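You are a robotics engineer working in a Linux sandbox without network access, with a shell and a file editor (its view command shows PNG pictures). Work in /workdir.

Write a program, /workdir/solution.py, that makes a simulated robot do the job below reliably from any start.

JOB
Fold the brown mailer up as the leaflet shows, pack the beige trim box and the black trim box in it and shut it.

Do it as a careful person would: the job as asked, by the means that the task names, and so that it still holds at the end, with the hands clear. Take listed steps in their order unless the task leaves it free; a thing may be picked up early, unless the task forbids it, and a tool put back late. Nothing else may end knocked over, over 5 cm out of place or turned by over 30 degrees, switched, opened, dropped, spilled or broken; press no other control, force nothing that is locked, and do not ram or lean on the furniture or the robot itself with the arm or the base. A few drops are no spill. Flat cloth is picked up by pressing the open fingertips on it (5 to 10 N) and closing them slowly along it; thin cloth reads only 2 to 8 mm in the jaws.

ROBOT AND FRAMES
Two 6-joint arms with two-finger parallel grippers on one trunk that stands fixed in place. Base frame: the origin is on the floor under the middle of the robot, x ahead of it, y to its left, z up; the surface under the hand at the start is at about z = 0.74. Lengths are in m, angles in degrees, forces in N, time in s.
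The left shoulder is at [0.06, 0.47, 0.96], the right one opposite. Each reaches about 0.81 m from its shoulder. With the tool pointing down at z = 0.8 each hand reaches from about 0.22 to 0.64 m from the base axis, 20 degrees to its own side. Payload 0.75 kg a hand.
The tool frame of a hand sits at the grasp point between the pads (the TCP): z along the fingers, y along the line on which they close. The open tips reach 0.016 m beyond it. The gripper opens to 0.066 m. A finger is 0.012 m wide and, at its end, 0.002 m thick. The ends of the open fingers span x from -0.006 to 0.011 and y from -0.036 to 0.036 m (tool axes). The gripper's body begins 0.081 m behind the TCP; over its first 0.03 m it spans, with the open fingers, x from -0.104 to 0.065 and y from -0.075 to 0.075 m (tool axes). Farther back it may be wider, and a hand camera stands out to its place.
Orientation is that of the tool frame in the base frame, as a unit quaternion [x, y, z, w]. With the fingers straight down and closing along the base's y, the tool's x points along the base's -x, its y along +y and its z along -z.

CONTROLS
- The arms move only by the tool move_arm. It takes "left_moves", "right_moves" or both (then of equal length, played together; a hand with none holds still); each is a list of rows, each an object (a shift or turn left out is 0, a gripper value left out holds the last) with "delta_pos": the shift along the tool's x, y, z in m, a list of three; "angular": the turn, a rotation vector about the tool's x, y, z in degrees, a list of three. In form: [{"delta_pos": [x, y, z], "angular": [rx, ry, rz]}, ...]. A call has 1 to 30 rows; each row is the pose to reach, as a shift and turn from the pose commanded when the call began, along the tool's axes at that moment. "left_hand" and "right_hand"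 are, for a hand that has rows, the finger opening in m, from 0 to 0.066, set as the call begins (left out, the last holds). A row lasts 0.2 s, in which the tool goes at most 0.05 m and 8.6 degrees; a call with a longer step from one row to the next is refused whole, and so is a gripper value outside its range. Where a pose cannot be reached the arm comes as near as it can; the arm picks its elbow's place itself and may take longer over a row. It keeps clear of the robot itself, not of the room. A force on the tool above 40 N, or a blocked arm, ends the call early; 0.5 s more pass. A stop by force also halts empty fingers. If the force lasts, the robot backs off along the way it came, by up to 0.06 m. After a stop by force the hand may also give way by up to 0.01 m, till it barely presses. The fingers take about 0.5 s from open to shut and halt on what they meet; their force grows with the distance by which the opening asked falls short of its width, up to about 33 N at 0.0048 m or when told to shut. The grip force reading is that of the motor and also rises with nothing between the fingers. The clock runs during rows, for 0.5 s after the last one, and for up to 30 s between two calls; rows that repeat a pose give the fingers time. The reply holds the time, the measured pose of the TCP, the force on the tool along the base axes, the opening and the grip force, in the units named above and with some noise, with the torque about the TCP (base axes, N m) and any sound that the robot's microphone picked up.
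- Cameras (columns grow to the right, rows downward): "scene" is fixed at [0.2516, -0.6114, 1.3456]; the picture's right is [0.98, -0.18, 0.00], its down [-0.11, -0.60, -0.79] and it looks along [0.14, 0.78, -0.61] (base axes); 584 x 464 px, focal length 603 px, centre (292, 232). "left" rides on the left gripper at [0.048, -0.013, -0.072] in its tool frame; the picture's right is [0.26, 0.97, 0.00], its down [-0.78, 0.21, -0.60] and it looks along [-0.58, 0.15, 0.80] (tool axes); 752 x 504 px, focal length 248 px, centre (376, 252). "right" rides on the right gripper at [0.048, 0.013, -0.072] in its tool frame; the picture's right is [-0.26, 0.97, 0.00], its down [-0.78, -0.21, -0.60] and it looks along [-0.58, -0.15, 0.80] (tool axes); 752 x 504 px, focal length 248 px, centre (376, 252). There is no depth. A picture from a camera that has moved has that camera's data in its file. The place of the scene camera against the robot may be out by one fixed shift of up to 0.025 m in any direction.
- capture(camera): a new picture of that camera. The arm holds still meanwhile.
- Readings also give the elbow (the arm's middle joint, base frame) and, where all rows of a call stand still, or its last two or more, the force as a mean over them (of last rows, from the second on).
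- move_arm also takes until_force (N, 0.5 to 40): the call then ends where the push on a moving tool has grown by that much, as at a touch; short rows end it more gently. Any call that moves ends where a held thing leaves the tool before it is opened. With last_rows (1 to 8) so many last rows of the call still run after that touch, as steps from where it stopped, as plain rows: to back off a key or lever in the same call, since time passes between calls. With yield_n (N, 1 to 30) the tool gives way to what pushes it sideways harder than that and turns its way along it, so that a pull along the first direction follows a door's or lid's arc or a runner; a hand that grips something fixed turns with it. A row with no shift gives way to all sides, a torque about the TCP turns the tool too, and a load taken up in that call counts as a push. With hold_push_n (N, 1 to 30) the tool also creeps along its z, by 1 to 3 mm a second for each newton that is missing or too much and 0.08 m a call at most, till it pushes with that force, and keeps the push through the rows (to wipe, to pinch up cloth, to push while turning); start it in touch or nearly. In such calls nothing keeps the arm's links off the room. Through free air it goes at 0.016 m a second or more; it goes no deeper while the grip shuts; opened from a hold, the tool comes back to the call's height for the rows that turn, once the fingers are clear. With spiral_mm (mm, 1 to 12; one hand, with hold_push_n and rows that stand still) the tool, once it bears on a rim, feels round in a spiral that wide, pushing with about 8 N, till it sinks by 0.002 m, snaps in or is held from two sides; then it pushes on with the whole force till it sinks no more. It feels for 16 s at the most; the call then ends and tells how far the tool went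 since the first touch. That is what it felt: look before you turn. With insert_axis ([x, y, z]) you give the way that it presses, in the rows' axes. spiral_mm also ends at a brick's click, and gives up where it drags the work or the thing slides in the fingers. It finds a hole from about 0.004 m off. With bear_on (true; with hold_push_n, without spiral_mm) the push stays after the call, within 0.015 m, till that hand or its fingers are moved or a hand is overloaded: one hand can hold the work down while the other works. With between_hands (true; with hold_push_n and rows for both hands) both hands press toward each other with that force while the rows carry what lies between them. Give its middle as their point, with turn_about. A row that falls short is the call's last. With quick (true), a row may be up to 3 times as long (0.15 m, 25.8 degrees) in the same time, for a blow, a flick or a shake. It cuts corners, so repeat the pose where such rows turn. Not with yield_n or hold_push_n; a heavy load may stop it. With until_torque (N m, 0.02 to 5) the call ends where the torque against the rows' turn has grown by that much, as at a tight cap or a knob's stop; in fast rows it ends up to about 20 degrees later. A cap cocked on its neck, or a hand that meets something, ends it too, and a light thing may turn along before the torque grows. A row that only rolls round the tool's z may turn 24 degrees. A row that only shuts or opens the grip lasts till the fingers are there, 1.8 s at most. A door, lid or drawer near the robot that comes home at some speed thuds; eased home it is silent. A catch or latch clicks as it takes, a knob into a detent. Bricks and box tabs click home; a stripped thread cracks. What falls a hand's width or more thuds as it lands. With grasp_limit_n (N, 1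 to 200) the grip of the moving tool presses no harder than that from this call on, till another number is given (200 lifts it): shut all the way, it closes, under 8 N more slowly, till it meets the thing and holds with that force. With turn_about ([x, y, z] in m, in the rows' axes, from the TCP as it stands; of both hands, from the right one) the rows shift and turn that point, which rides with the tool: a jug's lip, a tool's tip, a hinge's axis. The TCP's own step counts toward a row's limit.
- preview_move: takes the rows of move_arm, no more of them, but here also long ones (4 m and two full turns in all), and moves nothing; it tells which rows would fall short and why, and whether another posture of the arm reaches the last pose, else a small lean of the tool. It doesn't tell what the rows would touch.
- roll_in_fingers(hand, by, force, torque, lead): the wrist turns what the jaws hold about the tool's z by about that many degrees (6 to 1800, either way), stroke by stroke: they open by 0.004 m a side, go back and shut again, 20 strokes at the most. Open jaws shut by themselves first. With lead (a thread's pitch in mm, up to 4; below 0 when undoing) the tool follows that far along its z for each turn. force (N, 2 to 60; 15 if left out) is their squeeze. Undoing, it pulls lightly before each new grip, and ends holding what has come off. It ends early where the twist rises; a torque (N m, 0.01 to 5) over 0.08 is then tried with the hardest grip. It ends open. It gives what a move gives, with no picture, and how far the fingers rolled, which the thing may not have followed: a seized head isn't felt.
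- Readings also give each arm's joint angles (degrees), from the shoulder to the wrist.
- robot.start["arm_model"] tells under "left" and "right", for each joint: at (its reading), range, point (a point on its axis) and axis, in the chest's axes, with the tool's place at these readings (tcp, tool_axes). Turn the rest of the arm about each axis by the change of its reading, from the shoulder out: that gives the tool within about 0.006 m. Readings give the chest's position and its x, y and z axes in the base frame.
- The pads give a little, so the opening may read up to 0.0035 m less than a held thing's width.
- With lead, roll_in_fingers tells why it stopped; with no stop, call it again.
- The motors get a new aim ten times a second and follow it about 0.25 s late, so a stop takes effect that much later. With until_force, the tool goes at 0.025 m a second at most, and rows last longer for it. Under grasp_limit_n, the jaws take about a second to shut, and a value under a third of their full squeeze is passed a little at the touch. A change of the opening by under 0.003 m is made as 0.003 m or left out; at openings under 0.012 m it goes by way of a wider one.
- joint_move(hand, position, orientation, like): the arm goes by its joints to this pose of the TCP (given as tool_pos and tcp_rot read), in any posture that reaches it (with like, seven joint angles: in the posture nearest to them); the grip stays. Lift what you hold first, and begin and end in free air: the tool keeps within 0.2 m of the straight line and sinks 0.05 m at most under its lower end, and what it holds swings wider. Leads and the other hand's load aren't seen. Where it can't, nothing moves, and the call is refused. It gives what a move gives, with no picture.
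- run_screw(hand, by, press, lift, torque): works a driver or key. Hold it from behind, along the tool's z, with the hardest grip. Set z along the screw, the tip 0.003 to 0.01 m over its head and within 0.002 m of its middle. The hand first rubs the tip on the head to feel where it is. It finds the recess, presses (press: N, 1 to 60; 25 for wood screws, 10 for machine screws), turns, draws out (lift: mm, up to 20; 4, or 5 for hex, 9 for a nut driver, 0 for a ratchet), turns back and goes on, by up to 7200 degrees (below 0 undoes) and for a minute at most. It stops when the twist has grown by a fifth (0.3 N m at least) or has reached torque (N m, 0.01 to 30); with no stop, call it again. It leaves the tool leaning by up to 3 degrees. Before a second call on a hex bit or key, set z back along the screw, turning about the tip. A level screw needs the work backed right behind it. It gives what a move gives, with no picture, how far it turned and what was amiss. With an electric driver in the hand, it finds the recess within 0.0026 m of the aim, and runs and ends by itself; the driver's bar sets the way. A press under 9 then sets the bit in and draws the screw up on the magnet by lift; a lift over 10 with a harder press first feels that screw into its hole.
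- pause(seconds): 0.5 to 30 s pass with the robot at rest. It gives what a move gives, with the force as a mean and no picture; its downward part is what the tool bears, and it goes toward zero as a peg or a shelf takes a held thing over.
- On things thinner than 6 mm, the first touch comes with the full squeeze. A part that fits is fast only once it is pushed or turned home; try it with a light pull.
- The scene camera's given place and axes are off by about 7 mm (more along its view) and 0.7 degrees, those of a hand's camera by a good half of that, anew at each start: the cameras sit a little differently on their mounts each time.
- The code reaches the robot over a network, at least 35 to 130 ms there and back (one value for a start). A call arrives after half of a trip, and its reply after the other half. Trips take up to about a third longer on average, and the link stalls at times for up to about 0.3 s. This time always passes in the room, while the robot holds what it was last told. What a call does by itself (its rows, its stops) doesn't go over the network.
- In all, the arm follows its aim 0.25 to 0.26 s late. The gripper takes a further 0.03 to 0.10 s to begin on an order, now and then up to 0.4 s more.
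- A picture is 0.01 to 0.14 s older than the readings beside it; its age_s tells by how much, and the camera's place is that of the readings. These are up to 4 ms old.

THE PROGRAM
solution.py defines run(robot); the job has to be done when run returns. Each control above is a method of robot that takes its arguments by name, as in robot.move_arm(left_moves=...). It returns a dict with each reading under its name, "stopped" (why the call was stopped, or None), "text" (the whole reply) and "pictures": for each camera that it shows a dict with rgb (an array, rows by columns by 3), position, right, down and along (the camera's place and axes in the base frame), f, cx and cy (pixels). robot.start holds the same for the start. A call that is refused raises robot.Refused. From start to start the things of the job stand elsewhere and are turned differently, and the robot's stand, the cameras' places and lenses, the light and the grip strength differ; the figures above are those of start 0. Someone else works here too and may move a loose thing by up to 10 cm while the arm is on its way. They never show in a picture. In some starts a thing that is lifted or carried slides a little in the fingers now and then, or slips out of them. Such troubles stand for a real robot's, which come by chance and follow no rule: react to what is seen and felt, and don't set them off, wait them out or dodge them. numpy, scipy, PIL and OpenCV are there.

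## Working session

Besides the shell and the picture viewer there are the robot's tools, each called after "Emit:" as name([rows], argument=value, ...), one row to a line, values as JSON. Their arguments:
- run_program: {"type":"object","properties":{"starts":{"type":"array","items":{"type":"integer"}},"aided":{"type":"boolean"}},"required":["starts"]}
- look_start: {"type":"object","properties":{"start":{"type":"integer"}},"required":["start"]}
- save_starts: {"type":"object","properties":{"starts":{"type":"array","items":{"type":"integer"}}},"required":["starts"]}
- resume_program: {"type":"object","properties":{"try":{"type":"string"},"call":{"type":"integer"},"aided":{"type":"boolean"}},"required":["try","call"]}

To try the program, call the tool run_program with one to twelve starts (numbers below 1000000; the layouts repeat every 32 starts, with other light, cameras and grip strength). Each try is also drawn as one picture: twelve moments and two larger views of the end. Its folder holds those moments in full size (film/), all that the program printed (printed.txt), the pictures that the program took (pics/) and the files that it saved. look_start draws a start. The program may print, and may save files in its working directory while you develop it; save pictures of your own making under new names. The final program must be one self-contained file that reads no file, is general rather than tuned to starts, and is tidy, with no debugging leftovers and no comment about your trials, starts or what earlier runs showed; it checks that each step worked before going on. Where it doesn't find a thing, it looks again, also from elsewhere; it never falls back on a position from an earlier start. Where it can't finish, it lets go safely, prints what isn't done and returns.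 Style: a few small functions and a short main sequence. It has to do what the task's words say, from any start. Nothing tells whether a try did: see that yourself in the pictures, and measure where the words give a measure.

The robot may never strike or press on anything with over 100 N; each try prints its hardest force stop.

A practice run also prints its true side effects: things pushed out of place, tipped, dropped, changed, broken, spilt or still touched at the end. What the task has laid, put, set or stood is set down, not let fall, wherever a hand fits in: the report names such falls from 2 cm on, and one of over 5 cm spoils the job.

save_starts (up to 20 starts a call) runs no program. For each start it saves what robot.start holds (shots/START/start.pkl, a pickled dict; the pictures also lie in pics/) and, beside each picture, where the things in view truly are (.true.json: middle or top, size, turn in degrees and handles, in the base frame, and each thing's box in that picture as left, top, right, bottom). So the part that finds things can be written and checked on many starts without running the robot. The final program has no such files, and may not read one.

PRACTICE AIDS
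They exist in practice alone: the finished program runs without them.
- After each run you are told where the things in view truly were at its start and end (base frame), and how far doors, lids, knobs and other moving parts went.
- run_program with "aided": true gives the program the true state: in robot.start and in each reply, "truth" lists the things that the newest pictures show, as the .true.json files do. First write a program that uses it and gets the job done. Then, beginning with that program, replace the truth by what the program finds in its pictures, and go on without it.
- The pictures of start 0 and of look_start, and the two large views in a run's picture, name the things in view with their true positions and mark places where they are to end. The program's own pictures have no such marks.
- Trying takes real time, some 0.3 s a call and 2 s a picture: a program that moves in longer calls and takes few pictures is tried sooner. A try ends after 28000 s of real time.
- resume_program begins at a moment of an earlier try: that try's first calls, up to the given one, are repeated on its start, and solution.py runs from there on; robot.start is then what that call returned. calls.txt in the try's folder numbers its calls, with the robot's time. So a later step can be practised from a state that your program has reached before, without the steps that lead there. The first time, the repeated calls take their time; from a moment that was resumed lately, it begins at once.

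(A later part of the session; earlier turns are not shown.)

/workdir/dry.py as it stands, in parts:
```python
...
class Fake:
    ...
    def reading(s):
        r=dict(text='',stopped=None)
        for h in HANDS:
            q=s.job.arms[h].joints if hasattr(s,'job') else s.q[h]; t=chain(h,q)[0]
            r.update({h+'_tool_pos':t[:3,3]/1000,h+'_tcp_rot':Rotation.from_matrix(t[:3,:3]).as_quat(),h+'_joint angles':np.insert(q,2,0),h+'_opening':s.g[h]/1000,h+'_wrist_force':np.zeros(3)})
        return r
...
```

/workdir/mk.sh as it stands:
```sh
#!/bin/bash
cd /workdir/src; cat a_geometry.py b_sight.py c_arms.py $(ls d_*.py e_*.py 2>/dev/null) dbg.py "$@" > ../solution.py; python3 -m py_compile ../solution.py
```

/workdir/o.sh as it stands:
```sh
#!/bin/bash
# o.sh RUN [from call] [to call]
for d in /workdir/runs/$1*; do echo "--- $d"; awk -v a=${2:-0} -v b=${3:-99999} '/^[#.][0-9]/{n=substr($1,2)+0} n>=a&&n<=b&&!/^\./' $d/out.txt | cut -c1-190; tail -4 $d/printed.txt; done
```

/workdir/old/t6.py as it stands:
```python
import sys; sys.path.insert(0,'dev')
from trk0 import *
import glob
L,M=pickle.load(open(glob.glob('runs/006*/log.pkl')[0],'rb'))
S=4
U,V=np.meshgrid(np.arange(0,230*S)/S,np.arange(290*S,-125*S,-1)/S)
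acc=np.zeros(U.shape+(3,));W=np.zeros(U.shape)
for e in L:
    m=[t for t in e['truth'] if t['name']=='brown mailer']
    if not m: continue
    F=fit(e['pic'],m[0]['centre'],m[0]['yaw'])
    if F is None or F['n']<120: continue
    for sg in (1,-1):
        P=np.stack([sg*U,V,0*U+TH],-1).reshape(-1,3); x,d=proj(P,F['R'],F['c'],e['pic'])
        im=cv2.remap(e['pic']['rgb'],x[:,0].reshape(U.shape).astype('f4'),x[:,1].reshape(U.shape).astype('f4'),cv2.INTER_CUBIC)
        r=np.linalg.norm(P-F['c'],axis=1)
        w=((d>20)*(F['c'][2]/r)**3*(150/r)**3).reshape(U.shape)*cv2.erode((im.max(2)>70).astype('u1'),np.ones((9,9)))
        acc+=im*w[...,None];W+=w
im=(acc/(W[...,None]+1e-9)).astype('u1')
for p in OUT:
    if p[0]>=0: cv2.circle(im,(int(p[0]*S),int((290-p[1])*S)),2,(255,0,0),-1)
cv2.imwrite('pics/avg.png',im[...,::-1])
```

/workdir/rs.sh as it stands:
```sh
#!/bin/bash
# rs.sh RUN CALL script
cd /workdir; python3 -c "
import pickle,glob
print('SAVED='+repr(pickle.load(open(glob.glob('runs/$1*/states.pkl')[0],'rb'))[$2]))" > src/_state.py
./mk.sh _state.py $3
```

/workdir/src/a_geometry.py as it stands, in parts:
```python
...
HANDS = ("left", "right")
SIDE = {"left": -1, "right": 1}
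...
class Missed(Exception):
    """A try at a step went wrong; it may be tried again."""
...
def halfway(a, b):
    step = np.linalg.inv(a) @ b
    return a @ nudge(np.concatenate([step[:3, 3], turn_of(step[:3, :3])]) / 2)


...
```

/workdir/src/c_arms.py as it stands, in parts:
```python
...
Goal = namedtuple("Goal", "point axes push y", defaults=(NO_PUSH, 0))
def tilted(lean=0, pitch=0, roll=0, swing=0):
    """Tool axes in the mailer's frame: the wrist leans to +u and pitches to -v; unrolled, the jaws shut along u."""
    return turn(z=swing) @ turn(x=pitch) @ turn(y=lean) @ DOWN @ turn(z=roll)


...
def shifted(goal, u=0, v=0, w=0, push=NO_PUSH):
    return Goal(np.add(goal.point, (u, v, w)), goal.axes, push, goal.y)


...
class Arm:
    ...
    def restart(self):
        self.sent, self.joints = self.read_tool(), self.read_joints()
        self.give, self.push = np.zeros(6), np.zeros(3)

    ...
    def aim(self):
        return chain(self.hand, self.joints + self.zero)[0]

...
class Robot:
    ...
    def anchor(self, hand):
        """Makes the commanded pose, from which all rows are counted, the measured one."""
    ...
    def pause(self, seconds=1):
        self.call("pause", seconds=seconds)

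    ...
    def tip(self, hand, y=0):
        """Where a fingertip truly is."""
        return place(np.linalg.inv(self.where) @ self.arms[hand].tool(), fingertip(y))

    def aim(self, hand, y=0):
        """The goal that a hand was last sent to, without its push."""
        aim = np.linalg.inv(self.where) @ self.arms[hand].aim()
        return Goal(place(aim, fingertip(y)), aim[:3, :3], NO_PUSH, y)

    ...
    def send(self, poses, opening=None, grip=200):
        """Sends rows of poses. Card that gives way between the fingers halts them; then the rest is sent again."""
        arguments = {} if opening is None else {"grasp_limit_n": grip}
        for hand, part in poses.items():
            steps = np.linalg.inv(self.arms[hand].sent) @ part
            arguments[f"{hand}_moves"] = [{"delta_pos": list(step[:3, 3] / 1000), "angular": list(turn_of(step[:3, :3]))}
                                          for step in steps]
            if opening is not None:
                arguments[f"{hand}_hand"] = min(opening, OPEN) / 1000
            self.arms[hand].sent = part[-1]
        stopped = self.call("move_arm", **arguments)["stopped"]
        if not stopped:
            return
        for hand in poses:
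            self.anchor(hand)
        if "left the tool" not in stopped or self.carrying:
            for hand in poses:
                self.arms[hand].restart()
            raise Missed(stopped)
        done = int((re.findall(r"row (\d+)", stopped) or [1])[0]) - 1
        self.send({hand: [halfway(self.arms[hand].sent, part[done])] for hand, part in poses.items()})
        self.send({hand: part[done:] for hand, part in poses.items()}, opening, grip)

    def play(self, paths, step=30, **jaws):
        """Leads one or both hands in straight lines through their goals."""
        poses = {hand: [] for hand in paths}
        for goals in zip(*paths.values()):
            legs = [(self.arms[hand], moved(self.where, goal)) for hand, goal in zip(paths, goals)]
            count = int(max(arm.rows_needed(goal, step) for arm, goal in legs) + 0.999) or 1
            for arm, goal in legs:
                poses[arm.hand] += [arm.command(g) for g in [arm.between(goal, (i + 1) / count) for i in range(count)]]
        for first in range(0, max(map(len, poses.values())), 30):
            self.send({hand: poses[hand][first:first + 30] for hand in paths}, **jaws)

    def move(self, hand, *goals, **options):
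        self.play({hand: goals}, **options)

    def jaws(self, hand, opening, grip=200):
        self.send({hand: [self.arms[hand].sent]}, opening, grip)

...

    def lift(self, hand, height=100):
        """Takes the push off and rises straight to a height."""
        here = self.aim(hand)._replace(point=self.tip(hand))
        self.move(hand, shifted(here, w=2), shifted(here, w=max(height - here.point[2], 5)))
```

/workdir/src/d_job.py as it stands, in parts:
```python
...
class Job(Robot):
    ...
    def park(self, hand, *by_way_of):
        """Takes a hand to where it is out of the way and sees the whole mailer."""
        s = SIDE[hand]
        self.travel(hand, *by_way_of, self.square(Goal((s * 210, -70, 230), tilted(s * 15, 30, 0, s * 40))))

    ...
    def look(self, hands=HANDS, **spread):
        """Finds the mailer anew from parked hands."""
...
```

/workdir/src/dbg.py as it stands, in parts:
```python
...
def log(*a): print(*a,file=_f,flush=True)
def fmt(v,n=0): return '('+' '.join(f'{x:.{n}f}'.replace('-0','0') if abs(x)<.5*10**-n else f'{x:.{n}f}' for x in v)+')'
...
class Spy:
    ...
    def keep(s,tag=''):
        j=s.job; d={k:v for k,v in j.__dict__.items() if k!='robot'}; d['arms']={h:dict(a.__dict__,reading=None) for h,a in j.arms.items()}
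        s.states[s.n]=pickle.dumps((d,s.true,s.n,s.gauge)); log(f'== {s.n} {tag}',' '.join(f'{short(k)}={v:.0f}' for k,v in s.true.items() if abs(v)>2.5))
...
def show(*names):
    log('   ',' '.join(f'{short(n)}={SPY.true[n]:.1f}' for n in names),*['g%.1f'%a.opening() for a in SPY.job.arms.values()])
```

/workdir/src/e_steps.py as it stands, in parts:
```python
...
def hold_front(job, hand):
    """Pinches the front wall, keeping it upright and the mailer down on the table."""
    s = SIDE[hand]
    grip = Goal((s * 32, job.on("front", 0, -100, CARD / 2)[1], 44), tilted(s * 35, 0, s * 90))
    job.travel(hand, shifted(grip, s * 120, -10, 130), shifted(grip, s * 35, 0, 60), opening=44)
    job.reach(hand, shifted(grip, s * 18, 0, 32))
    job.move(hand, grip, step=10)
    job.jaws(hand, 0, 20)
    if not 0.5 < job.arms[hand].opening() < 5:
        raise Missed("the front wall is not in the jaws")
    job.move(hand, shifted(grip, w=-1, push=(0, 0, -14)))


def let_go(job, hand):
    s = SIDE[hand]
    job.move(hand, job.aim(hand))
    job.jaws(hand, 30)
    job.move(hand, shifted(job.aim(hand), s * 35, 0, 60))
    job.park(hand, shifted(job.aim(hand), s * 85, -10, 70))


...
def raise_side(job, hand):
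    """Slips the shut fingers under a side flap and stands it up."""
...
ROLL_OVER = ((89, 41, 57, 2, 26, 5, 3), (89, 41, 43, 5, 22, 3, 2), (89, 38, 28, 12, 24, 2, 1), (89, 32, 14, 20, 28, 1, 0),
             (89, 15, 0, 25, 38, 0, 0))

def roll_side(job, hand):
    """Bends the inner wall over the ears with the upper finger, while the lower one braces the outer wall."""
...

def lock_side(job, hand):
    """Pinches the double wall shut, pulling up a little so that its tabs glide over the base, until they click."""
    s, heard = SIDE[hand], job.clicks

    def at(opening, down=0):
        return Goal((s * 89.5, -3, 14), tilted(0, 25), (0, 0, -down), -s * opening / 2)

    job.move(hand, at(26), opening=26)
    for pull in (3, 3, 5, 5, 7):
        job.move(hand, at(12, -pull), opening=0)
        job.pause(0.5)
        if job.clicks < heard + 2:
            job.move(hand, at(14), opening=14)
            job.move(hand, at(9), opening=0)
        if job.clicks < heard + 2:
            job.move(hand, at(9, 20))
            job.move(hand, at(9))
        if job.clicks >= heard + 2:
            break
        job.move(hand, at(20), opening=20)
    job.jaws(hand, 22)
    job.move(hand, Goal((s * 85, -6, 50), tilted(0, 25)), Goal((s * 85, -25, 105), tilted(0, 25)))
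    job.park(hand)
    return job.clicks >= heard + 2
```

```bash
cd /workdir; ./o.sh 099
```

```text
--- /workdir/runs/099_start30
#278  r (27 -56 41) e(0 0 -2) F(-2 1 23) g2.5 
#282 raise_side l (-214 -5 5) e(1 0 1) F(-4 -5 4) 
#283 raise_side l (-99 -3 56) e(0 2 1) F(-5 -4 4) outerL=80 innerL=20
#284 roll_side l (-99 -4 69) e(-1 1 -1) F(1 3 3) g22.0 outerL=82
#285 roll_side l (-90 -4 71) e(0 1 0) F(-5 -3 4) g22.0 outerL=90
#286 roll_side l (-87 -3 71) e(0 2 0) F(-8 -6 6) g21.7 fearL=99 topL=6
#287 roll_side l (-86 -2 72) e(-3 3 1) F(-12 -6 8) g21.7 fearL=108 outerL=91 topL=13 bearL=103
#288 roll_side l (-82 0 72) e(-3 5 2) F(-12 -4 9) g24.8 y=68 fearL=115 back=86 topL=19
#289 roll_side l (-79 1 72) e(-2 6 5) F(-8 -4 12) g30.7 topL=40 innerL=22
#290 roll_side l (-78 1 70) e(-1 6 4) F(-3 0 14) g31.5 fearL=110 topL=48 bearL=101
#291 roll_side l (-92 2 46) e(-3 7 5) F(-6 4 3) g27.0 fearL=108 topL=68
#292 roll_side l (-92 1 51) e(-3 6 10) F(-14 -7 11) g22.0 fearL=110 topL=87 innerL=20
#293 roll_side l (-86 -1 46) e(3 4 8) F(-2 1 1) g23.2 fearL=97 topL=94 bearL=95 innerL=38
#294 roll_side l (-87 -4 33) e(2 1 1) F(-5 -2 4) g27.8 fearL=90 outerL=89 topL=97 bearL=90 innerL=50
#295 roll_side l (-87 -4 17) e(2 1 2) F(-6 -2 5) g38.0 innerL=53
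#296 lock_side l (-88 -3 18) e(2 0 4) F(3 1 -1) g21.0 topL=85 innerL=82
#297 lock_side l (-87 -3 19) e(3 0 5) F(6 0 -0) g8.3 front=87 topL=71 innerL=109
#298 pause x=366 g8.3
#299 lock_side l (-89 -3 16) e(1 0 2) F(-4 -2 5) g14.5 topL=69
#300 lock_side l (-85 -3 16) e(4 0 2) F(11 4 -6) g8.3 
#301 lock_side l (-86 -3 16) e(4 0 2) F(1 1 23) g8.3 
#302 lock_side l (-86 -4 15) e(4 -1 1) F(1 -1 -9) g8.3 topL=71
#303 lock_side l (-90 -2 15) e(0 1 1) F(-6 -3 3) g20.3 topL=70
#304 lock_side l (-87 -3 13) e(2 0 -1) F(11 4 -6) g8.0 innerL=110
#306 lock_side l (-88 -3 15) e(2 0 1) F(0 -1 4) g14.3 innerL=107
#307 lock_side l (-86 -3 14) e(3 0 0) F(11 5 -7) g8.0 innerL=110
#308 lock_side l (-86 -2 15) e(3 1 1) F(1 1 23) g8.0 
#309 lock_side l (-86 -4 15) e(4 -1 1) F(-1 -1 -7) g8.0 x=364
#310 lock_side l (-88 -3 14) e(2 0 0) F(-6 -2 3) g20.3 topL=73 innerL=98
#311 lock_side l (-86 -2 14) e(3 1 0) F(11 5 -12) g8.0 topL=70 innerL=110
#313 lock_side l (-87 -2 16) e(2 1 2) F(1 0 4) g14.5 innerL=106
#314 lock_side l (-86 -2 15) e(4 1 1) F(9 2 -1) g8.0 innerL=110
#315 lock_side l (-85 -2 16) e(4 1 2) F(4 2 22) g8.0 
#316 lock_side l (-86 -3 15) e(4 0 1) F(1 0 -7) g8.0 
#317 lock_side l (-90 -3 14) e(0 0 0) F(-6 -4 2) g20.0 
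#318 lock_side l (-87 -3 14) e(3 0 0) F(12 5 -12) g8.0 
#320 lock_side l (-87 -4 16) e(3 -1 2) F(-1 -1 5) g14.7 innerL=106
#321 lock_side l (-85 -4 15) e(4 -1 1) F(9 2 -1) g8.0 innerL=110
#322 lock_side l (-86 -3 15) e(3 0 1) F(4 2 25) g8.0 
#323 lock_side l (-85 -4 16) e(5 -1 2) F(-2 -3 -7) g8.3 
#324 lock_side l (-90 -1 15) e(-1 2 1) F(-7 -2 2) g20.3 
#325 lock_side l (-87 -1 14) e(2 2 0) F(12 5 -14) g8.0 
#327 lock_side l (-86 -2 17) e(3 1 3) F(4 0 4) g14.5 innerL=105
#328 lock_side l (-85 -2 16) e(4 1 2) F(11 6 0) g8.3 innerL=110
#329 lock_side l (-86 -2 16) e(4 1 2) F(3 1 26) g8.3 
#330 lock_side l (-85 -2 16) e(4 1 2) F(4 1 -8) g8.3 
#331 lock_side l (-90 -2 15) e(0 1 1) F(-7 -4 3) g20.3 innerL=109
#333 lock_side l (-86 -24 105) e(-1 1 0) F(1 0 -5) g23.2 
False
#336 let_go r (28 -55 43) e(1 1 0) F(-1 1 -4) g2.0 front=88
#337 jaws<let_go r (27 -55 44) e(0 1 1) F(0 2 -4) g30.0 y=70
#338 let_go r (63 -53 103) e(1 3 0) F(-5 5 -4) g30.0 
#344 look share 0.95 n 735 (368 64 -85) err (0.3 -0.8 -0.7) 
== 344 left locked x=364 y=70 yaw=-85 innerR=14 front=88 fearL=90 outerL=90 back=84 topL=70 fearR=96 bearL=90 innerL=108 bearR=93
#348 hold_front l (-31 -54 44) e(1 1 0) F(-5 -4 2) g44.0 
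#350 hold_front l (-31 -55 43) e(1 1 0) F(4 2 18) g2.2 
#351  l (-31 -56 43) e(1 0 0) F(3 0 23) g2.2 
#353 look share 0.97 n 358 (368 64 -86) err (0.0 -0.1 -0.8) 
== 353 held x=364 y=69 yaw=-85 innerR=14 front=89 fearL=90 outerL=90 back=84 topL=70 fearR=96 bearL=90 innerL=108 bearR=93
#356 raise_side r (217 -5 4) e(2 0 0) F(6 -6 4) 
#357 raise_side r (98 -5 56) e(-1 0 1) F(4 -4 4) innerR=18 outerR=83
#358 roll_side r (100 -4 68) e(2 1 -2) F(-1 1 3) g22.0 
#359 roll_side r (91 -5 71) e(1 0 0) F(5 -4 4) g22.0 outerR=90
#360 roll_side r (88 -4 71) e(1 1 1) F(9 -8 6) g21.7 topR=8 fearR=101
#361 roll_side r (86 -2 72) e(3 3 1) F(12 -7 7) g21.7 yaw=-84 topR=11 fearR=110 bearR=98
#362 roll_side r (83 -1 71) e(4 4 1) F(14 -7 7) g24.8 y=72 innerR=20 topR=20 fearR=116 bearR=100
#363 roll_side r (79 0 71) e(2 5 4) F(6 -4 11) g30.7 innerR=25 topR=34
#364 roll_side r (79 0 70) e(2 5 4) F(1 0 14) g31.8 topR=40 fearR=107 innerL=108 bearR=96
#365 roll_side r (91 1 46) e(2 6 5) F(5 -1 3) g26.2 topR=57 fearR=103
#366 roll_side r (88 2 50) e(-1 7 9) F(3 1 2) g22.5 topR=77
#367 roll_side r (87 1 49) e(-2 6 11) F(4 -1 2) g23.0 innerR=32 topR=89 fearR=102 bearR=94
#368 roll_side r (88 -3 35) e(-1 2 3) F(6 -4 4) g28.0 innerR=54 topR=92 fearR=95 bearR=93
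#369 roll_side r (88 -5 18) e(-1 0 3) F(6 -4 4) g38.0 innerR=57 topR=94 fearR=90 bearR=90
#370 lock_side r (88 -3 17) e(-2 0 3) F(-11 6 -5) g24.8 x=366 innerR=69
#371 lock_side r (88 -2 19) e(-1 1 5) F(-1 0 -6) g8.5 innerR=110 topR=70
#373 lock_side r (90 -1 17) e(1 2 3) F(4 -2 4) g14.7 
#374 lock_side r (87 -2 16) e(-2 1 2) F(-7 3 -5) g8.3 
#375 lock_side r (86 -3 16) e(-3 0 2) F(3 -1 24) g8.3 
#376 lock_side r (87 -3 17) e(-2 0 3) F(0 -1 -6) g8.3 
#377 lock_side r (88 -3 16) e(-2 0 2) F(7 -4 3) g20.3 innerR=99
#378 lock_side r (88 -2 15) e(-2 1 1) F(-11 8 -8) g8.3 y=74 innerR=112 topR=68
#380 lock_side r (88 -3 17) e(-2 0 3) F(4 -4 3) g14.5 innerR=106
#381 lock_side r (86 -2 17) e(-3 1 3) F(-10 6 -1) g8.3 innerR=110 topR=71
#382 lock_side r (86 -2 17) e(-3 1 3) F(0 0 24) g8.3 
#383 lock_side r (87 -3 16) e(-2 0 2) F(4 -4 -3) g8.3 
#384 lock_side r (89 -3 15) e(-1 0 1) F(8 -4 2) g20.0 
#385 lock_side r (87 -2 14) e(-2 1 0) F(-11 7 -11) g8.3 
#387 lock_side r (90 -4 14) e(1 -1 0) F(5 -3 5) g14.5 x=364 topR=69
#388 lock_side r (87 -4 14) e(-3 -1 0) F(-14 7 -7) g8.0 
#389 lock_side r (87 -5 14) e(-3 -2 0) F(-5 1 24) g8.0 y=72
#390 lock_side r (87 -4 15) e(-3 -1 1) F(-2 0 -5) g8.0 
#391 lock_side r (88 -2 15) e(-1 1 1) F(8 -4 3) g20.3 innerR=99 innerL=106
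#392 lock_side r (87 -2 15) e(-2 1 1) F(-14 8 -12) g8.0 innerR=109 topR=71
#394 lock_side r (90 -1 15) e(1 2 1) F(1 -1 3) g14.5 
#395 lock_side r (86 -3 15) e(-3 0 1) F(-11 6 -8) g8.3 
#396 lock_side r (86 -3 15) e(-3 0 1) F(-5 1 24) g8.3 
#397 lock_side r (87 -4 15) e(-3 -1 1) F(-1 -1 -6) g8.3 yaw=-86
#398 lock_side r (89 -3 14) e(0 0 0) F(6 -4 3) g20.3 
#399 lock_side r (87 -2 14) e(-2 1 0) F(-12 6 -12) g8.3 
#401 lock_side r (91 -3 14) e(2 0 0) F(2 -1 3) g14.3 innerR=105 topR=75
#402 lock_side r (87 -4 14) e(-3 -1 0) F(-12 6 -1) g8.3 
#403 lock_side r (87 -4 14) e(-3 -1 0) F(-4 2 24) g8.3 
#404 lock_side r (87 -5 14) e(-3 -2 0) F(-1 0 -5) g8.3 
#405 lock_side r (90 -2 13) e(1 1 -1) F(8 -5 3) g20.3 outerL=83 topL=54 bearL=88 innerL=74
#407 lock_side r (85 -26 106) e(0 -1 1) F(-6 4 -3) g20.3 
#408 travel<park r (204 -86 230) e(0 0 0) g20.3 x=362
False
#409 let_go l (-31 -56 43) e(2 0 0) F(-1 0 -6) g2.0 y=69
#410 jaws<let_go l (-30 -56 44) e(2 0 1) F(0 0 -4) g30.0 x=373 yaw=-89 outerL=80 innerL=69
#411 let_go l (-67 -55 102) e(0 1 -1) F(4 4 -4) g30.0 y=71 outerL=52 topL=52 bearL=86 innerL=64
#417 look share 0.94 n 660 (378 67 -90) err (0.6 0.2 -0.9) 
== 417 end x=373 y=71 yaw=-89 innerR=104 front=89 topR=75 fearL=89 outerL=52 back=85 topL=52 fearR=90 outerR=90 bearL=86 innerL=64 bearR=90
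```

```bash
cd /workdir; cat > src/x2.py <<'E'
def main(job):
    job.carrying=False
    h='left'; s=-1; S=lambda:show('left outer','left top','left inner','front','back')
    at=lambda g,w,down: Goal((s*89.5,-3,w),tilted(0,25),(0,0,-down),-s*g/2)
    job.move(h,at(38,20,0),opening=38); job.move(h,at(26,20,0),opening=26); S()
    job.move(h,at(12,20,-3),opening=0); job.pause(.5); S(); SPY.keep('pinched')
    job.move(h,at(9,22,0),opening=0,grip=8); job.pause(.5); S()
    for d in (8,14,20):
        job.move(h,at(9,20,d)); job.pause(.5); S()
    job.move(h,at(9,10,20),step=2); job.pause(.5); S()
    job.move(h,at(9,12,0)); job.jaws(h,0); job.pause(); S()
    job.jaws(h,22); job.pause(); S()
E
./rs.sh 095 295 x2.py
```

```text
(no output)
```

Emit:
resume_program(try="095_start30", call=295, aided=true)

```text
start 30: the program ran to its end; ended at 694 s after 19 calls; force stops 0; side effects: ml box front is still touched; picture: runs/100_start30/film.png
truly, at the start (base frame, m): brown mailer middle [0.321, -0.024, 0.741], turned -93.0 degrees; trim box middle [0.307, -0.342, 0.75], turned -115.0 degrees; brown mailer inside top [0.325, -0.024, 0.743], turned -93.0 degrees; trim box middle [0.462, -0.269, 0.75], turned -169.0 degrees; brown mailer right inner wall middle [0.313, -0.213, 0.741], turned to 0.0 degrees (shut 90.0, open 0.0); brown mailer front wall middle [0.236, -0.02, 0.741], turned to 0.0 degrees (shut 90.0, open 0.0); brown mailer right wall top middle [0.315, -0.178, 0.741], turned to 0.0 degrees (shut 90.0, open 0.0); brown mailer left front ear middle [0.242, 0.089, 0.741], turned to -0.0 degrees (shut 90.0, open 0.0); brown mailer left outer wall middle [0.327, 0.096, 0.741], turned to -0.0 degrees (shut 90.0, open 0.0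); brown mailer back wall middle [0.407, -0.027, 0.741], turned to -0.0 degrees (shut 90.0, open 0.0); brown mailer left wall top middle [0.328, 0.131, 0.741], turned to 0.0 degrees (shut 90.0, open 0.0); brown mailer right front ear middle [0.233, -0.128, 0.741], turned to -0.0 degrees (shut 90.0, open 0.0); brown mailer right outer wall middle [0.316, -0.143, 0.741], turned to -0.0 degrees (shut 90.0, open 0.0); brown mailer left back ear middle [0.41, 0.081, 0.741], turned to 0.0 degrees (shut 90.0, open 0.0); brown mailer left inner wall middle [0.33, 0.165, 0.741], turned to 0.0 degrees (shut 90.0, open 0.0); brown mailer right back ear middle [0.401, -0.136, 0.741], turned to 0.0 degrees (shut 90.0, open 0.0)
truly, at the end (base frame, m): brown mailer middle [0.363, 0.069, 0.742], turned -86.0 degrees; trim box middle [0.307, -0.342, 0.75], turned -115.0 degrees; brown mailer inside top [0.367, 0.069, 0.744], turned -86.0 degrees; trim box middle [0.462, -0.269, 0.75], turned -169.0 degrees; brown mailer left inner wall middle [0.357, 0.15, 0.775], turned to 98.5 degrees (shut 90.0, open 0.0); brown mailer left outer wall middle [0.356, 0.157, 0.774], turned to 89.6 degrees (shut 90.0, open 0.0); brown mailer left front ear middle [0.326, 0.151, 0.772], turned to 89.5 degrees (shut 90.0, open 0.0); brown mailer left wall top middle [0.356, 0.154, 0.806], turned to 80.8 degrees (shut 90.0, open 0.0); brown mailer front wall middle [0.308, 0.065, 0.773], turned to 88.9 degrees (shut 90.0, open 0.0); brown mailer right front ear middle [0.338, -0.016, 0.772], turned to 96.6 degrees (shut 90.0, open 0.0); brown mailer right back ear middle [0.4, -0.012, 0.774], turned to 93.6 degrees (shut 90.0, open 0.0); brown mailer back wall middle [0.418, 0.073, 0.775], turned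 to 87.9 degrees (shut 90.0, open 0.0); brown mailer left lid wing middle [0.411, 0.173, 0.859], turned to 1.1 degrees (shut 90.0, open 0.0); brown mailer right outer wall middle [0.372, -0.051, 0.743], turned to 0.7 degrees (shut 90.0, open 0.0); brown mailer lid middle [0.419, 0.073, 0.859], turned to 0.5 degrees (shut 90.0, open 0.0); brown mailer right wall top middle [0.375, -0.086, 0.743], turned to 1.0 degrees (shut 90.0, open 0.0)
truly, parts that move: brown mailer right inner wall turns from 90 (shut) to 0 (open) degrees: 0 at the start, 0 to 0 on the way, 0 at the end; brown mailer front wall turns from 90 (shut) to 0 (open) degrees: 0 at the start, 0 to 88.9 on the way, 88.9 at the end; brown mailer right wall top turns from 90 (shut) to 0 (open) degrees: 0 at the start, 0 to 1 on the way, 1 at the end; brown mailer left front ear turns from 90 (shut) to 0 (open) degrees: -0 at the start, -0 to 90.2 on the way, 89.5 at the end; brown mailer left outer wall turns from 90 (shut) to 0 (open) degrees: -0 at the start, -0 to 90.3 on the way, 89.6 at the end; brown mailer back wall turns from 90 (shut) to 0 (open) degrees: -0 at the start, -0 to 87.9 on the way, 87.9 at the end; brown mailer left wall top turns from 90 (shut) to 0 (open) degrees: 0 at the start, 0 to 98.3 on the way, 80.8 at the end; brown mailer right front ear turns from 90 (shut) to 0 (open) degrees: -0 at the start, -0 to 96.6 on the way, 96.6 at the end
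```

```bash
cd /workdir; ./o.sh 100
```

```text
--- /workdir/runs/100_start30
#296  l (-88 -5 21) e(2 -2 1) F(6 1 -4) g36.0 
#297  l (-86 -5 21) e(3 -2 1) F(8 3 -1) g26.2 innerL=62
    outerL=89.1 topL=97.9 innerL=62.4 front=88.2 back=86.2 g26.2 g2.2
#298  l (-87 -5 23) e(2 -2 3) F(2 0 -4) g8.3 topL=73 innerL=108
    outerL=89.9 topL=72.6 innerL=107.6 front=87.8 back=86.1 g8.3 g2.2
== 299 pinched x=365 y=68 yaw=-86 innerR=14 front=88 fearL=90 outerL=90 back=86 topL=73 fearR=97 bearL=90 innerL=108 bearR=94
#300  l (-86 -4 23) e(3 -1 1) F(6 2 -5) g8.8 
    outerL=89.9 topL=72.8 innerL=107.3 front=87.8 back=86.1 g8.8 g2.2
#302  l (-87 -4 21) e(3 -1 1) F(1 1 12) g9.2 heard: click, click topL=80 innerL=100
    outerL=89.7 topL=80.4 innerL=100.0 front=87.8 back=87.3 g9.0 g2.2
#304  l (-86 -5 18) e(3 -2 -2) F(5 3 13) g9.2 
    outerL=89.7 topL=80.4 innerL=100.0 front=87.8 back=87.3 g9.0 g2.2
#306  l (-87 -5 17) e(3 -2 -3) F(3 2 20) g9.0 
    outerL=89.7 topL=80.4 innerL=100.0 front=87.8 back=87.3 g9.0 g2.2
#308  l (-87 -4 6) e(2 -1 -4) F(1 1 19) g9.2 front=86
    outerL=89.7 topL=80.7 innerL=99.6 front=86.5 back=87.6 g9.2 g2.5
#310  l (-87 -5 8) e(2 -2 -4) F(3 1 -11) g9.0 front=89 back=88 tilt=3
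    outerL=89.7 topL=80.7 innerL=99.7 front=88.9 back=87.8 g8.0 g2.5
#313 jaws l (-86 -1 15) e(4 2 3) F(5 2 -5) g22.0 x=363 innerL=98 tilt=1
    outerL=89.6 topL=80.8 innerL=98.5 front=88.9 back=87.9 g22.0 g2.0
== 314 end x=363 y=69 yaw=-86 innerR=14 front=89 fearL=90 outerL=90 back=88 topL=81 fearR=97 bearL=90 innerL=98 bearR=94
```

```bash
cd /workdir; python3 - <<'E'
p='src/e_steps.py'; s=open(p).read()
s=s[:s.index('def lock_side(job')]+'''def lock_side(job, hand):
    """Pinches the double wall shut while pulling up, so that its tabs glide over the base, then wipes them home."""
    s, wanted = SIDE[hand], job.clicks + 2

    def at(opening, w, down=0):
        return Goal((s * 89.5, -3, w), tilted(0, 25), (0, 0, -down), -s * opening / 2)

    for pull, grip in ((3, 8), (5, 12), (5, 6), (7, 10)):
        job.move(hand, at(26, 21), opening=26)
        job.move(hand, at(12, 21, -pull), opening=0)
        job.pause(0.5)
        job.move(hand, at(9, 22), opening=0, grip=grip)
        job.pause(0.5)
        job.move(hand, at(9, 20, grip), at(9, 16, 2 * grip), step=2)
        job.relax(hand)
        job.jaws(hand, 0)
        if job.clicks >= wanted:
            break
    job.jaws(hand, 22)
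    job.move(hand, Goal((s * 85, -6, 50), tilted(0, 25)), Goal((s * 85, -25, 105), tilted(0, 25)))
    job.park(hand)
    return job.clicks >= wanted
'''
s=s.replace("(89, 15, 0, 25, 38, 0, 0))","(89, 20, 0, 25, 36, 0, 0))")
s=s.replace('''    job.move(hand, job.aim(hand))
    job.jaws(hand, 30)''','''    job.relax(hand)
    job.jaws(hand, 30)''')
s=s.replace("push=(0, 0, -14)))","push=(0, 0, -18)))")
open(p,'w').write(s)
p='src/c_arms.py'; s=open(p).read()
s=s.replace('''    def lift(self, hand, height=100):''','''    def relax(self, hand):
        """Takes the push off, staying where the fingertip is."""
        self.move(hand, self.aim(hand)._replace(point=self.tip(hand)))

    def lift(self, hand, height=100):''')
open(p,'w').write(s)
E
cat > src/x2.py <<'E'
def main(job):
    job.carrying=False
    job.move('right',shifted(job.aim('right'),push=(0,0,-18)))
    raise_side(job,'left'); roll_side(job,'left'); log(lock_side(job,'left')); let_go(job,'right'); job.look(); SPY.keep('left locked')
    hold_front(job,'left'); job.look(['right']); SPY.keep('held')
    raise_side(job,'right'); roll_side(job,'right'); log(lock_side(job,'right')); let_go(job,'left'); job.look()
E
./rs.sh 093 277 x2.py
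```

```text
(no output)
```

Emit:
resume_program(try="093_start30", call=277, aided=true)

```text
start 30: the program ran to its end; ended at 731 s after 55 calls; force stops 0; side effects: ml box front is still touched; picture: runs/101_start30/film.png
truly, at the start (base frame, m): brown mailer middle [0.321, -0.024, 0.741], turned -93.0 degrees; trim box middle [0.307, -0.342, 0.75], turned -115.0 degrees; brown mailer inside top [0.325, -0.024, 0.743], turned -93.0 degrees; trim box middle [0.462, -0.269, 0.75], turned -169.0 degrees; brown mailer right inner wall middle [0.313, -0.213, 0.741], turned to 0.0 degrees (shut 90.0, open 0.0); brown mailer front wall middle [0.236, -0.02, 0.741], turned to 0.0 degrees (shut 90.0, open 0.0); brown mailer right wall top middle [0.315, -0.178, 0.741], turned to 0.0 degrees (shut 90.0, open 0.0); brown mailer left front ear middle [0.242, 0.089, 0.741], turned to -0.0 degrees (shut 90.0, open 0.0); brown mailer left outer wall middle [0.327, 0.096, 0.741], turned to -0.0 degrees (shut 90.0, open 0.0); brown mailer back wall middle [0.407, -0.027, 0.741], turned to -0.0 degrees (shut 90.0, open 0.0); brown mailer left wall top middle [0.328, 0.131, 0.741], turned to 0.0 degrees (shut 90.0, open 0.0); brown mailer right front ear middle [0.233, -0.128, 0.741], turned to -0.0 degrees (shut 90.0, open 0.0); brown mailer right outer wall middle [0.316, -0.143, 0.741], turned to -0.0 degrees (shut 90.0, open 0.0); brown mailer left back ear middle [0.41, 0.081, 0.741], turned to 0.0 degrees (shut 90.0, open 0.0); brown mailer left inner wall middle [0.33, 0.165, 0.741], turned to 0.0 degrees (shut 90.0, open 0.0); brown mailer right back ear middle [0.401, -0.136, 0.741], turned to 0.0 degrees (shut 90.0, open 0.0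)
truly, at the end (base frame, m): brown mailer middle [0.379, 0.091, 0.742], turned -82.0 degrees; trim box middle [0.307, -0.342, 0.75], turned -115.0 degrees; brown mailer inside top [0.383, 0.091, 0.743], turned -82.0 degrees; trim box middle [0.462, -0.269, 0.75], turned -169.0 degrees; brown mailer front wall middle [0.325, 0.083, 0.773], turned to 89.3 degrees (shut 90.0, open 0.0); brown mailer right inner wall middle [0.407, -0.095, 0.75], turned to 13.4 degrees (shut 90.0, open 0.0); brown mailer left wall top middle [0.366, 0.175, 0.805], turned to 81.1 degrees (shut 90.0, open 0.0); brown mailer left inner wall middle [0.366, 0.171, 0.775], turned to 98.2 degrees (shut 90.0, open 0.0); brown mailer left outer wall middle [0.365, 0.178, 0.774], turned to 89.6 degrees (shut 90.0, open 0.0); brown mailer right wall top middle [0.402, -0.063, 0.742], turned to 0.6 degrees (shut 90.0, open 0.0); brown mailer left back ear middle [0.397, 0.179, 0.773], turned to 89.5 degrees (shut 90.0, open 0.0); brown mailer right outer wall middle [0.397, -0.028, 0.742], turned to 0.0 degrees (shut 90.0, open 0.0); brown mailer back wall middle [0.433, 0.099, 0.774], turned to 88.2 degrees (shut 90.0, open 0.0); brown mailer right front ear middle [0.36, 0.005, 0.772], turned to 96.5 degrees (shut 90.0, open 0.0); brown mailer lid middle [0.435, 0.099, 0.858], turned to -0.4 degrees (shut 90.0, open 0.0); brown mailer left lid wing middle [0.42, 0.198, 0.858], turned to 1.0 degrees (shut 90.0, open 0.0)
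truly, parts that move: brown mailer right inner wall turns from 90 (shut) to 0 (open) degrees: 0 at the start, 0 to 13.9 on the way, 13.4 at the end; brown mailer front wall turns from 90 (shut) to 0 (open) degrees: 0 at the start, 0 to 89.3 on the way, 89.3 at the end; brown mailer right wall top turns from 90 (shut) to 0 (open) degrees: 0 at the start, 0 to 1 on the way, 0.6 at the end; brown mailer left front ear turns from 90 (shut) to 0 (open) degrees: -0 at the start, -0 to 114.6 on the way, 89.5 at the end; brown mailer left outer wall turns from 90 (shut) to 0 (open) degrees: -0 at the start, -0 to 91.2 on the way, 89.6 at the end; brown mailer back wall turns from 90 (shut) to 0 (open) degrees: -0 at the start, -0 to 88.2 on the way, 88.2 at the end; brown mailer left wall top turns from 90 (shut) to 0 (open) degrees: 0 at the start, -0.4 to 97.7 on the way, 81.1 at the end; brown mailer right front ear turns from 90 (shut) to 0 (open) degrees: -0 at the start, -0 to 96.6 on the way, 96.5 at the end
```

```bash
cd /workdir; ./o.sh 101 294
```

```text
--- /workdir/runs/101_start30
#294 roll_side l (-88 -4 33) e(1 1 1) F(-4 -4 6) g25.5 fearL=93 topL=97 bearL=93 innerL=54
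#295 roll_side l (-87 -5 21) e(2 0 1) F(-5 -2 4) g36.5 fearL=90 outerL=89 bearL=90
#296 lock_side l (-87 -5 20) e(2 -2 -1) F(0 0 0) g25.0 stopped in row 1 (left hand): the held thing left the tool; the commanded pose is now the measured one innerL=64
#298 lock_side l (-87 -5 21) e(2 -2 0) F(3 0 0) g25.0 
#299 lock_side l (-88 -5 20) e(2 -2 -1) F(7 2 -7) g25.0 
#300 lock_side l (-87 -3 23) e(2 0 2) F(10 3 -6) g8.3 x=367 topL=69 innerL=111
#302 lock_side l (-87 -4 23) e(3 -1 1) F(8 3 -4) g8.8 
#304 lock_side l (-87 -3 16) e(2 0 0) F(5 3 19) g9.5 heard: click, click back=88 topL=81 innerL=99
#305 relax<lock_side l (-84 -3 17) e(-1 0 1) F(-4 -2 -4) g9.0 y=70
#307 jaws<lock_side l (-83 -2 17) e(0 1 1) F(-1 -1 -4) g22.2 x=364
#308 lock_side l (-87 -25 104) e(-2 0 -1) F(0 0 -5) g22.2 
True
#311 relax<let_go r (13 -40 82) e(-15 15 40) F(-1 1 -4) g2.0 x=379 y=88 tilt=5
#312 jaws<let_go r (12 -38 85) e(-15 17 43) F(-3 2 -4) g30.0 y=90 yaw=-81 tilt=0
#313 let_go r (53 -41 141) e(-9 14 39) F(-6 6 -3) g30.0 
#314 travel<park r (196 -80 249) e(-2 4 26) g30.0 
#315 travel<park r (203 -83 256) e(-1 3 26) g30.0 
#319 look share 0.95 n 697 (383 85 -82) err (1.1 -0.2 -0.9) 
== 319 left locked x=378 y=90 yaw=-81 innerR=13 front=89 fearL=90 outerL=90 back=88 topL=81 fearR=96 bearL=90 innerL=98 bearR=94
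#323 hold_front l (-31 -54 45) e(1 0 1) F(-5 -2 4) g44.0 
#325 hold_front l (-30 -55 45) e(2 -1 2) F(1 1 22) g2.5 
#327 look share 0.98 n 341 (383 85 -82) err (-0.3 -0.6 -0.1) 
== 327 held x=379 y=90 yaw=-82 innerR=13 front=89 fearL=90 outerL=90 back=88 topL=81 fearR=96 bearL=90 innerL=98 bearR=94
#328 travel<raise_side r (224 4 87) e(-10 9 27) 
#329 reach<raise_side r (220 5 25) e(-12 10 20) F(3 -6 3) 
#330 reach<raise_side r (224 0 17) e(-8 5 12) F(0 0 3) 
#331 reach<raise_side r (227 -2 13) e(-5 3 8) F(0 0 3) 
#332 reach<raise_side r (227 -3 10) e(-5 2 5) F(0 1 2) 
MISSED the right hand is held up
== 332 end x=379 y=91 yaw=-82 innerR=13 front=89 fearL=90 outerL=90 back=88 topL=81 fearR=96 bearL=90 innerL=98 bearR=94
```

```bash
cd /workdir; python3 - <<'E'
p='src/c_arms.py'; s=open(p).read()
old=s[s.index('        for hand in poses:\n            self.anchor(hand)'):s.index('    def play(self')]
new='''        done = int((re.findall(r"row (\\d+)", stopped) or [1])[0]) - 1
        aims = {hand: poses[hand][done] if hand in poses else arm.sent for hand, arm in self.arms.items()}
        for hand in HANDS:
            self.anchor(hand)
        if "left the tool" not in stopped or self.carrying:
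            for arm in self.arms.values():
                arm.restart()
            raise Missed(stopped)
        self.send({hand: [halfway(self.arms[hand].sent, aim), aim] for hand, aim in aims.items()})
        self.send({hand: part[done:] for hand, part in poses.items()}, opening, grip)

'''
s=s.replace(old,new)
open(p,'w').write(s)
E
cat > src/x2.py <<'E'
def main(job):
    job.carrying=False
    job.move('right',shifted(job.aim('right'),push=(0,0,-18)))
    F=lambda:log('right',fmt(job.arms['right'].reading['right_wrist_force']),fmt(job.tip('right'),1),'left',fmt(job.tip('left'),1))
    F(); keep=job.arms['left'].sent; job.anchor('left'); job.pause(); F(); job.send({'left':[keep]}); job.pause(); F()
    raise_side(job,'left'); roll_side(job,'left'); F(); log(lock_side(job,'left')); F(); let_go(job,'right'); job.look(); SPY.keep('left locked')
    hold_front(job,'left'); job.look(['right']); SPY.keep('held')
    raise_side(job,'right'); roll_side(job,'right'); log(lock_side(job,'right')); let_go(job,'left'); job.look()
E
./rs.sh 093 277 x2.py
```

```text
(no output)
```

Emit:
resume_program(try="093_start30", call=277, aided=true)

```text
start 30: the program ran to its end; ended at 786 s after 91 calls; force stops 0; side effects: none; picture: runs/102_start30/film.png
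truly, at the start (base frame, m): brown mailer middle [0.321, -0.024, 0.741], turned -93.0 degrees; trim box middle [0.307, -0.342, 0.75], turned -115.0 degrees; brown mailer inside top [0.325, -0.024, 0.743], turned -93.0 degrees; trim box middle [0.462, -0.269, 0.75], turned -169.0 degrees; brown mailer right inner wall middle [0.313, -0.213, 0.741], turned to 0.0 degrees (shut 90.0, open 0.0); brown mailer front wall middle [0.236, -0.02, 0.741], turned to 0.0 degrees (shut 90.0, open 0.0); brown mailer right wall top middle [0.315, -0.178, 0.741], turned to 0.0 degrees (shut 90.0, open 0.0); brown mailer left front ear middle [0.242, 0.089, 0.741], turned to -0.0 degrees (shut 90.0, open 0.0); brown mailer left outer wall middle [0.327, 0.096, 0.741], turned to -0.0 degrees (shut 90.0, open 0.0); brown mailer back wall middle [0.407, -0.027, 0.741], turned to -0.0 degrees (shut 90.0, open 0.0); brown mailer left wall top middle [0.328, 0.131, 0.741], turned to 0.0 degrees (shut 90.0, open 0.0); brown mailer right front ear middle [0.233, -0.128, 0.741], turned to -0.0 degrees (shut 90.0, open 0.0); brown mailer right outer wall middle [0.316, -0.143, 0.741], turned to -0.0 degrees (shut 90.0, open 0.0); brown mailer left back ear middle [0.41, 0.081, 0.741], turned to 0.0 degrees (shut 90.0, open 0.0); brown mailer left inner wall middle [0.33, 0.165, 0.741], turned to 0.0 degrees (shut 90.0, open 0.0); brown mailer right back ear middle [0.401, -0.136, 0.741], turned to 0.0 degrees (shut 90.0, open 0.0)
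truly, at the end (base frame, m): brown mailer middle [0.368, 0.069, 0.741], turned -86.0 degrees; trim box middle [0.307, -0.342, 0.75], turned -115.0 degrees; brown mailer inside top [0.372, 0.07, 0.743], turned -86.0 degrees; trim box middle [0.462, -0.269, 0.75], turned -169.0 degrees; brown mailer left lid wing middle [0.415, 0.173, 0.857], turned to 1.1 degrees (shut 90.0, open 0.0); brown mailer right lid wing middle [0.43, -0.027, 0.857], turned to 0.0 degrees (shut 90.0, open 0.0); brown mailer left wall top middle [0.362, 0.154, 0.805], turned to 80.6 degrees (shut 90.0, open 0.0); brown mailer right wall top middle [0.374, -0.016, 0.805], turned to 80.6 degrees (shut 90.0, open 0.0); brown mailer tuck flap middle [0.423, 0.073, 0.937], turned to 0.5 degrees (shut 90.0, open 0.0); brown mailer left outer wall middle [0.362, 0.158, 0.773], turned to 89.6 degrees (shut 90.0, open 0.0); brown mailer left inner wall middle [0.362, 0.15, 0.775], turned to 98.6 degrees (shut 90.0, open 0.0); brown mailer right outer wall middle [0.374, -0.019, 0.773], turned to 89.6 degrees (shut 90.0, open 0.0); brown mailer right inner wall middle [0.374, -0.012, 0.775], turned to 98.7 degrees (shut 90.0, open 0.0); leather swatch middle [0.273, 0.44, 0.758], turned -90.0 degrees; leather swatch middle [0.351, 0.44, 0.758], turned -90.0 degrees; brown mailer lid middle [0.423, 0.073, 0.857], turned to 0.2 degrees (shut 90.0, open 0.0)
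truly, parts that move: brown mailer right inner wall turns from 90 (shut) to 0 (open) degrees: 0 at the start, 0 to 109.7 on the way, 98.7 at the end; brown mailer front wall turns from 90 (shut) to 0 (open) degrees: 0 at the start, 0 to 90.6 on the way, 90.2 at the end; brown mailer right wall top turns from 90 (shut) to 0 (open) degrees: 0 at the start, 0 to 98.1 on the way, 80.6 at the end; brown mailer left front ear turns from 90 (shut) to 0 (open) degrees: -0 at the start, -0 to 115.5 on the way, 89.5 at the end; brown mailer left outer wall turns from 90 (shut) to 0 (open) degrees: -0 at the start, -0 to 91.2 on the way, 89.6 at the end; brown mailer back wall turns from 90 (shut) to 0 (open) degrees: -0 at the start, -0 to 89.5 on the way, 89.5 at the end; brown mailer left wall top turns from 90 (shut) to 0 (open) degrees: 0 at the start, -0.3 to 97.6 on the way, 80.6 at the end; brown mailer right front ear turns from 90 (shut) to 0 (open) degrees: -0 at the start, -0 to 111.4 on the way, 89.5 at the end
```

```bash
cd /workdir; ./o.sh 102 | grep -v roll_side
```

```text
--- /workdir/runs/102_start30
#278  r (28 -55 41) e(1 1 -2) F(-1 0 23) g2.5 
right (-0 1 23) (27.8 -55.4 41.4) left (-214.0 -53.2 230.7)
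right (0 -0 21) (27.3 -55.7 41.5) left (-214.8 -54.0 228.8)
#281  l (-215 -54 229) e(-1 -2 -2) F(3 2 0) 
right (1 1 21) (27.5 -55.6 41.4) left (-214.8 -54.4 228.7)
#286 raise_side l (-213 -5 5) e(2 0 1) F(-3 -4 3) 
#287 raise_side l (-99 -4 57) e(1 1 2) F(-4 -4 4) outerL=80 innerL=20
right (0 1 20) (28.3 -54.7 41.2) left (-69.4 -5.5 22.0)
#300 lock_side l (-87 -4 22) e(3 -1 1) F(-1 0 0) g24.8 stopped in row 1 (left hand): the held thing left the tool; the commanded pose is now the measured one x=366 innerL=64
#303 lock_side l (-87 -5 21) e(3 -2 0) F(8 3 -6) g24.8 
#303 lock_side r (29 -55 41) e(2 1 -2) F(0 2 21) g2.2 
#304 lock_side l (-87 -5 21) e(3 -2 0) F(8 3 -7) g24.8 
#305 lock_side l (-87 -5 24) e(2 -2 3) F(2 1 -7) g8.3 topL=74 innerL=107
#307 lock_side l (-86 -5 24) e(4 -2 2) F(8 4 -3) g9.0 
#309 lock_side l (-86 -5 19) e(4 -2 3) F(-1 -1 24) g9.0 heard: click, click back=87 topL=80 innerL=100
#310 relax<lock_side l (-81 -6 19) e(0 -2 1) F(-2 -2 -6) g9.0 tilt=2
#313 lock_side l (-85 -26 104) e(0 -1 -1) F(-1 0 -5) g22.2 
#315 travel<park l (-214 -56 229) e(0 -1 -1) g22.2 tilt=0
True
right (1 0 21) (29.4 -54.6 40.1) left (-214.3 -55.5 229.0)
#316 relax<let_go r (30 -51 42) e(1 3 2) F(0 -1 -4) g2.0 
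#318 let_go r (67 -54 99) e(2 1 -1) F(-5 4 -4) g30.0 
#324 look share 0.95 n 678 (372 63 -86) err (0.9 -0.5 -0.1) 
== 324 left locked x=367 y=68 yaw=-86 innerR=14 front=90 fearL=90 outerL=90 back=88 topL=81 fearR=97 bearL=90 innerL=99 bearR=94
#328 hold_front l (-32 -54 44) e(0 0 0) F(-5 -4 4) g44.0 
#329 jaws<hold_front l (-30 -54 44) e(2 1 0) F(-3 -4 3) g2.2 x=368
#330 hold_front l (-31 -55 44) e(1 -1 1) F(3 2 21) g2.5 
#332 look share 0.97 n 333 (372 62 -86) err (-0.6 -0.9 -0.4) 
== 332 held x=368 y=68 yaw=-86 innerR=14 front=90 fearL=90 outerL=90 back=88 topL=81 fearR=97 bearL=90 innerL=99 bearR=94
#335 raise_side r (217 -6 4) e(2 -1 0) F(6 -7 3) 
#336 raise_side r (98 -5 58) e(-2 0 2) F(4 -2 2) innerR=18 outerR=83
#349 lock_side r (87 -4 22) e(-3 -1 1) F(-12 5 -6) g24.8 innerR=63 fearR=89
#350 lock_side r (86 -5 25) e(-3 -2 4) F(-7 3 -6) g8.3 innerR=110 topR=70
#352 lock_side r (85 -4 24) e(-4 -1 2) F(-9 4 -1) g9.0 
#354 lock_side r (85 -5 20) e(-5 -2 4) F(-1 1 22) g9.5 heard: click, click innerR=100 topR=81
#355 relax<lock_side r (81 -8 22) e(1 -3 1) F(5 -3 -6) g9.0 front=90 tilt=2
#357 jaws<lock_side r (77 -5 26) e(-3 0 5) F(0 0 -3) g22.2 
#358 lock_side r (84 -27 106) e(-1 -2 1) F(-8 5 -4) g22.2 
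True
#360 relax<let_go l (-32 -53 42) e(2 0 1) F(2 1 -6) g2.0 x=368 y=69 yaw=-86
#361 jaws<let_go l (-32 -53 43) e(2 1 2) F(0 1 -5) g30.0 tilt=0
#362 let_go l (-70 -53 101) e(-1 0 0) F(6 5 -4) g30.0 
#368 look share 0.95 n 643 (373 64 -86) err (0.7 0.0 -0.4) 
== 368 end x=368 y=69 yaw=-86 innerR=99 front=90 topR=81 fearL=90 outerL=90 back=90 topL=81 fearR=90 outerR=90 bearL=90 innerL=99 bearR=90
```

```bash
cd /workdir; cat t6.py | head -40; cat lib.py | head -40; ls shots | tr '\n' ' '
```

```text
from lib import *
import json
YE=dict(zip(range(32),[-330,-230,-330,-280,-330,-280,-380,-330,-280,-280,-330,-380,-330,-230,-330,-330,-430,-380,-430,-280,-380,-380,-280,-330,-280,-280,-230,-280,-280,-230,-430,-330]))
def things(s):
    T={};B={}
    for c in ('scene','left','right'):
        for t in json.load(open(f'shots/{s}/pics/000_{c}.true.json'))['things']:
            if t['name']=='trim box': B[tuple(t['centre'])]=t
            else: T[t['name']]=t
    m=T['brown mailer']; return (m['centre'][0]*1000,m['centre'][1]*1000,m['yaw']),[(k[0]*1000,k[1]*1000,b['yaw']) for k,b in B.items()]
if __name__=='__main__':
  ims=[]
  for s in (1,13,26,29,3,5,8,9,19,22,24,25,27,28,0,2,10,15):
    st=pickle.load(open(f'shots/{s}/start.pkl','rb')); m,B=things(s); g=dict.fromkeys(STATE,0.); g.update(x=m[0],y=m[1],yaw=m[2])
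    X,Y=np.meshgrid(np.arange(700,250,-2.),np.arange(YE[s]+100,YE[s]-200,-2.),indexing='ij'); im=np.zeros(X.shape+(3,),'u1')
    for k,c in enumerate(('scene','left','right')):
        p=st['pictures'][c]; v=View(p,camera_of(p)); M=Match([v],g,{},[8]*3+[.7 if c=='scene' else 4]*3).scan().refine(); cam=M.camera(0,M.best)
        if M.count<50:
            if c!='scene': continue
            cam=v.camera
        r,gr,b=cv2.split(p['rgb'].astype('f4')+3); blue=((b>1.45*r)&(b>1.25*gr)).astype('f4')
        sc=np.mean([sample(blue,v.project(np.stack([X,Y,X*0+z],-1),cam),0) for z in range(640,1001,20)],0); im[...,k]=255*sc/max(sc.max(),.2)
    for x in (300,400,500,600): cv2.line(im,(0,(700-x)//2),(150,(700-x)//2),(90,90,90),1)
    cv2.line(im,(50,0),(50,225),(255,255,255),1); cv2.line(im,(149,0),(149,225),(255,255,0),1); cv2.putText(im,f'{s} {YE[s]}',(2,220),0,.5,(255,255,255)); ims.append(im)
  mont(ims,9)
import glob,os,pickle,time,sys
exec(''.join(open(f).read() for f in sorted(glob.glob('/workdir/src/[a-e]_*.py'))))
np.set_printoptions(suppress=True,precision=2,linewidth=220)
def pics(run):
    L=pickle.load(open(glob.glob(f'/workdir/runs/{run}*/pics.pkl')[0],'rb'))
    for e in L: e['pic']['rgb']=cv2.imdecode(e['jpg'],1)
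    return L
def draw(M,i,rgb,sc=1.0):
    im=cv2.resize(rgb,None,fx=sc,fy=sc); v=M.views[i]; cam=M.camera(i,M.best)
    for n,w in panel_frames(M.best).items():
        cv2.polylines(im,[((v.project(place(w,FACES[n].mean(0)),cam)+.5)*sc*8-4).astype('i4')],True,(255,0,255),1,cv2.LINE_AA,3)
    return np.ascontiguousarray(im[::-1,::-1])
def mont(ims,cols,fn='pics/m.png'):
    ims=ims+[ims[0]*0]*(-len(ims)%cols); cv2.imwrite('/workdir/'+fn,np.vstack([np.hstack(ims[i:i+cols]) for i in range(0,len(ims),cols)])[...,::-1])
0 1 10 11 12 13 14 15 16 17 18 19 2 20 21 22 23 24 25 26 27 28 29 3 30 31 4 5 6 7 8 9 
```

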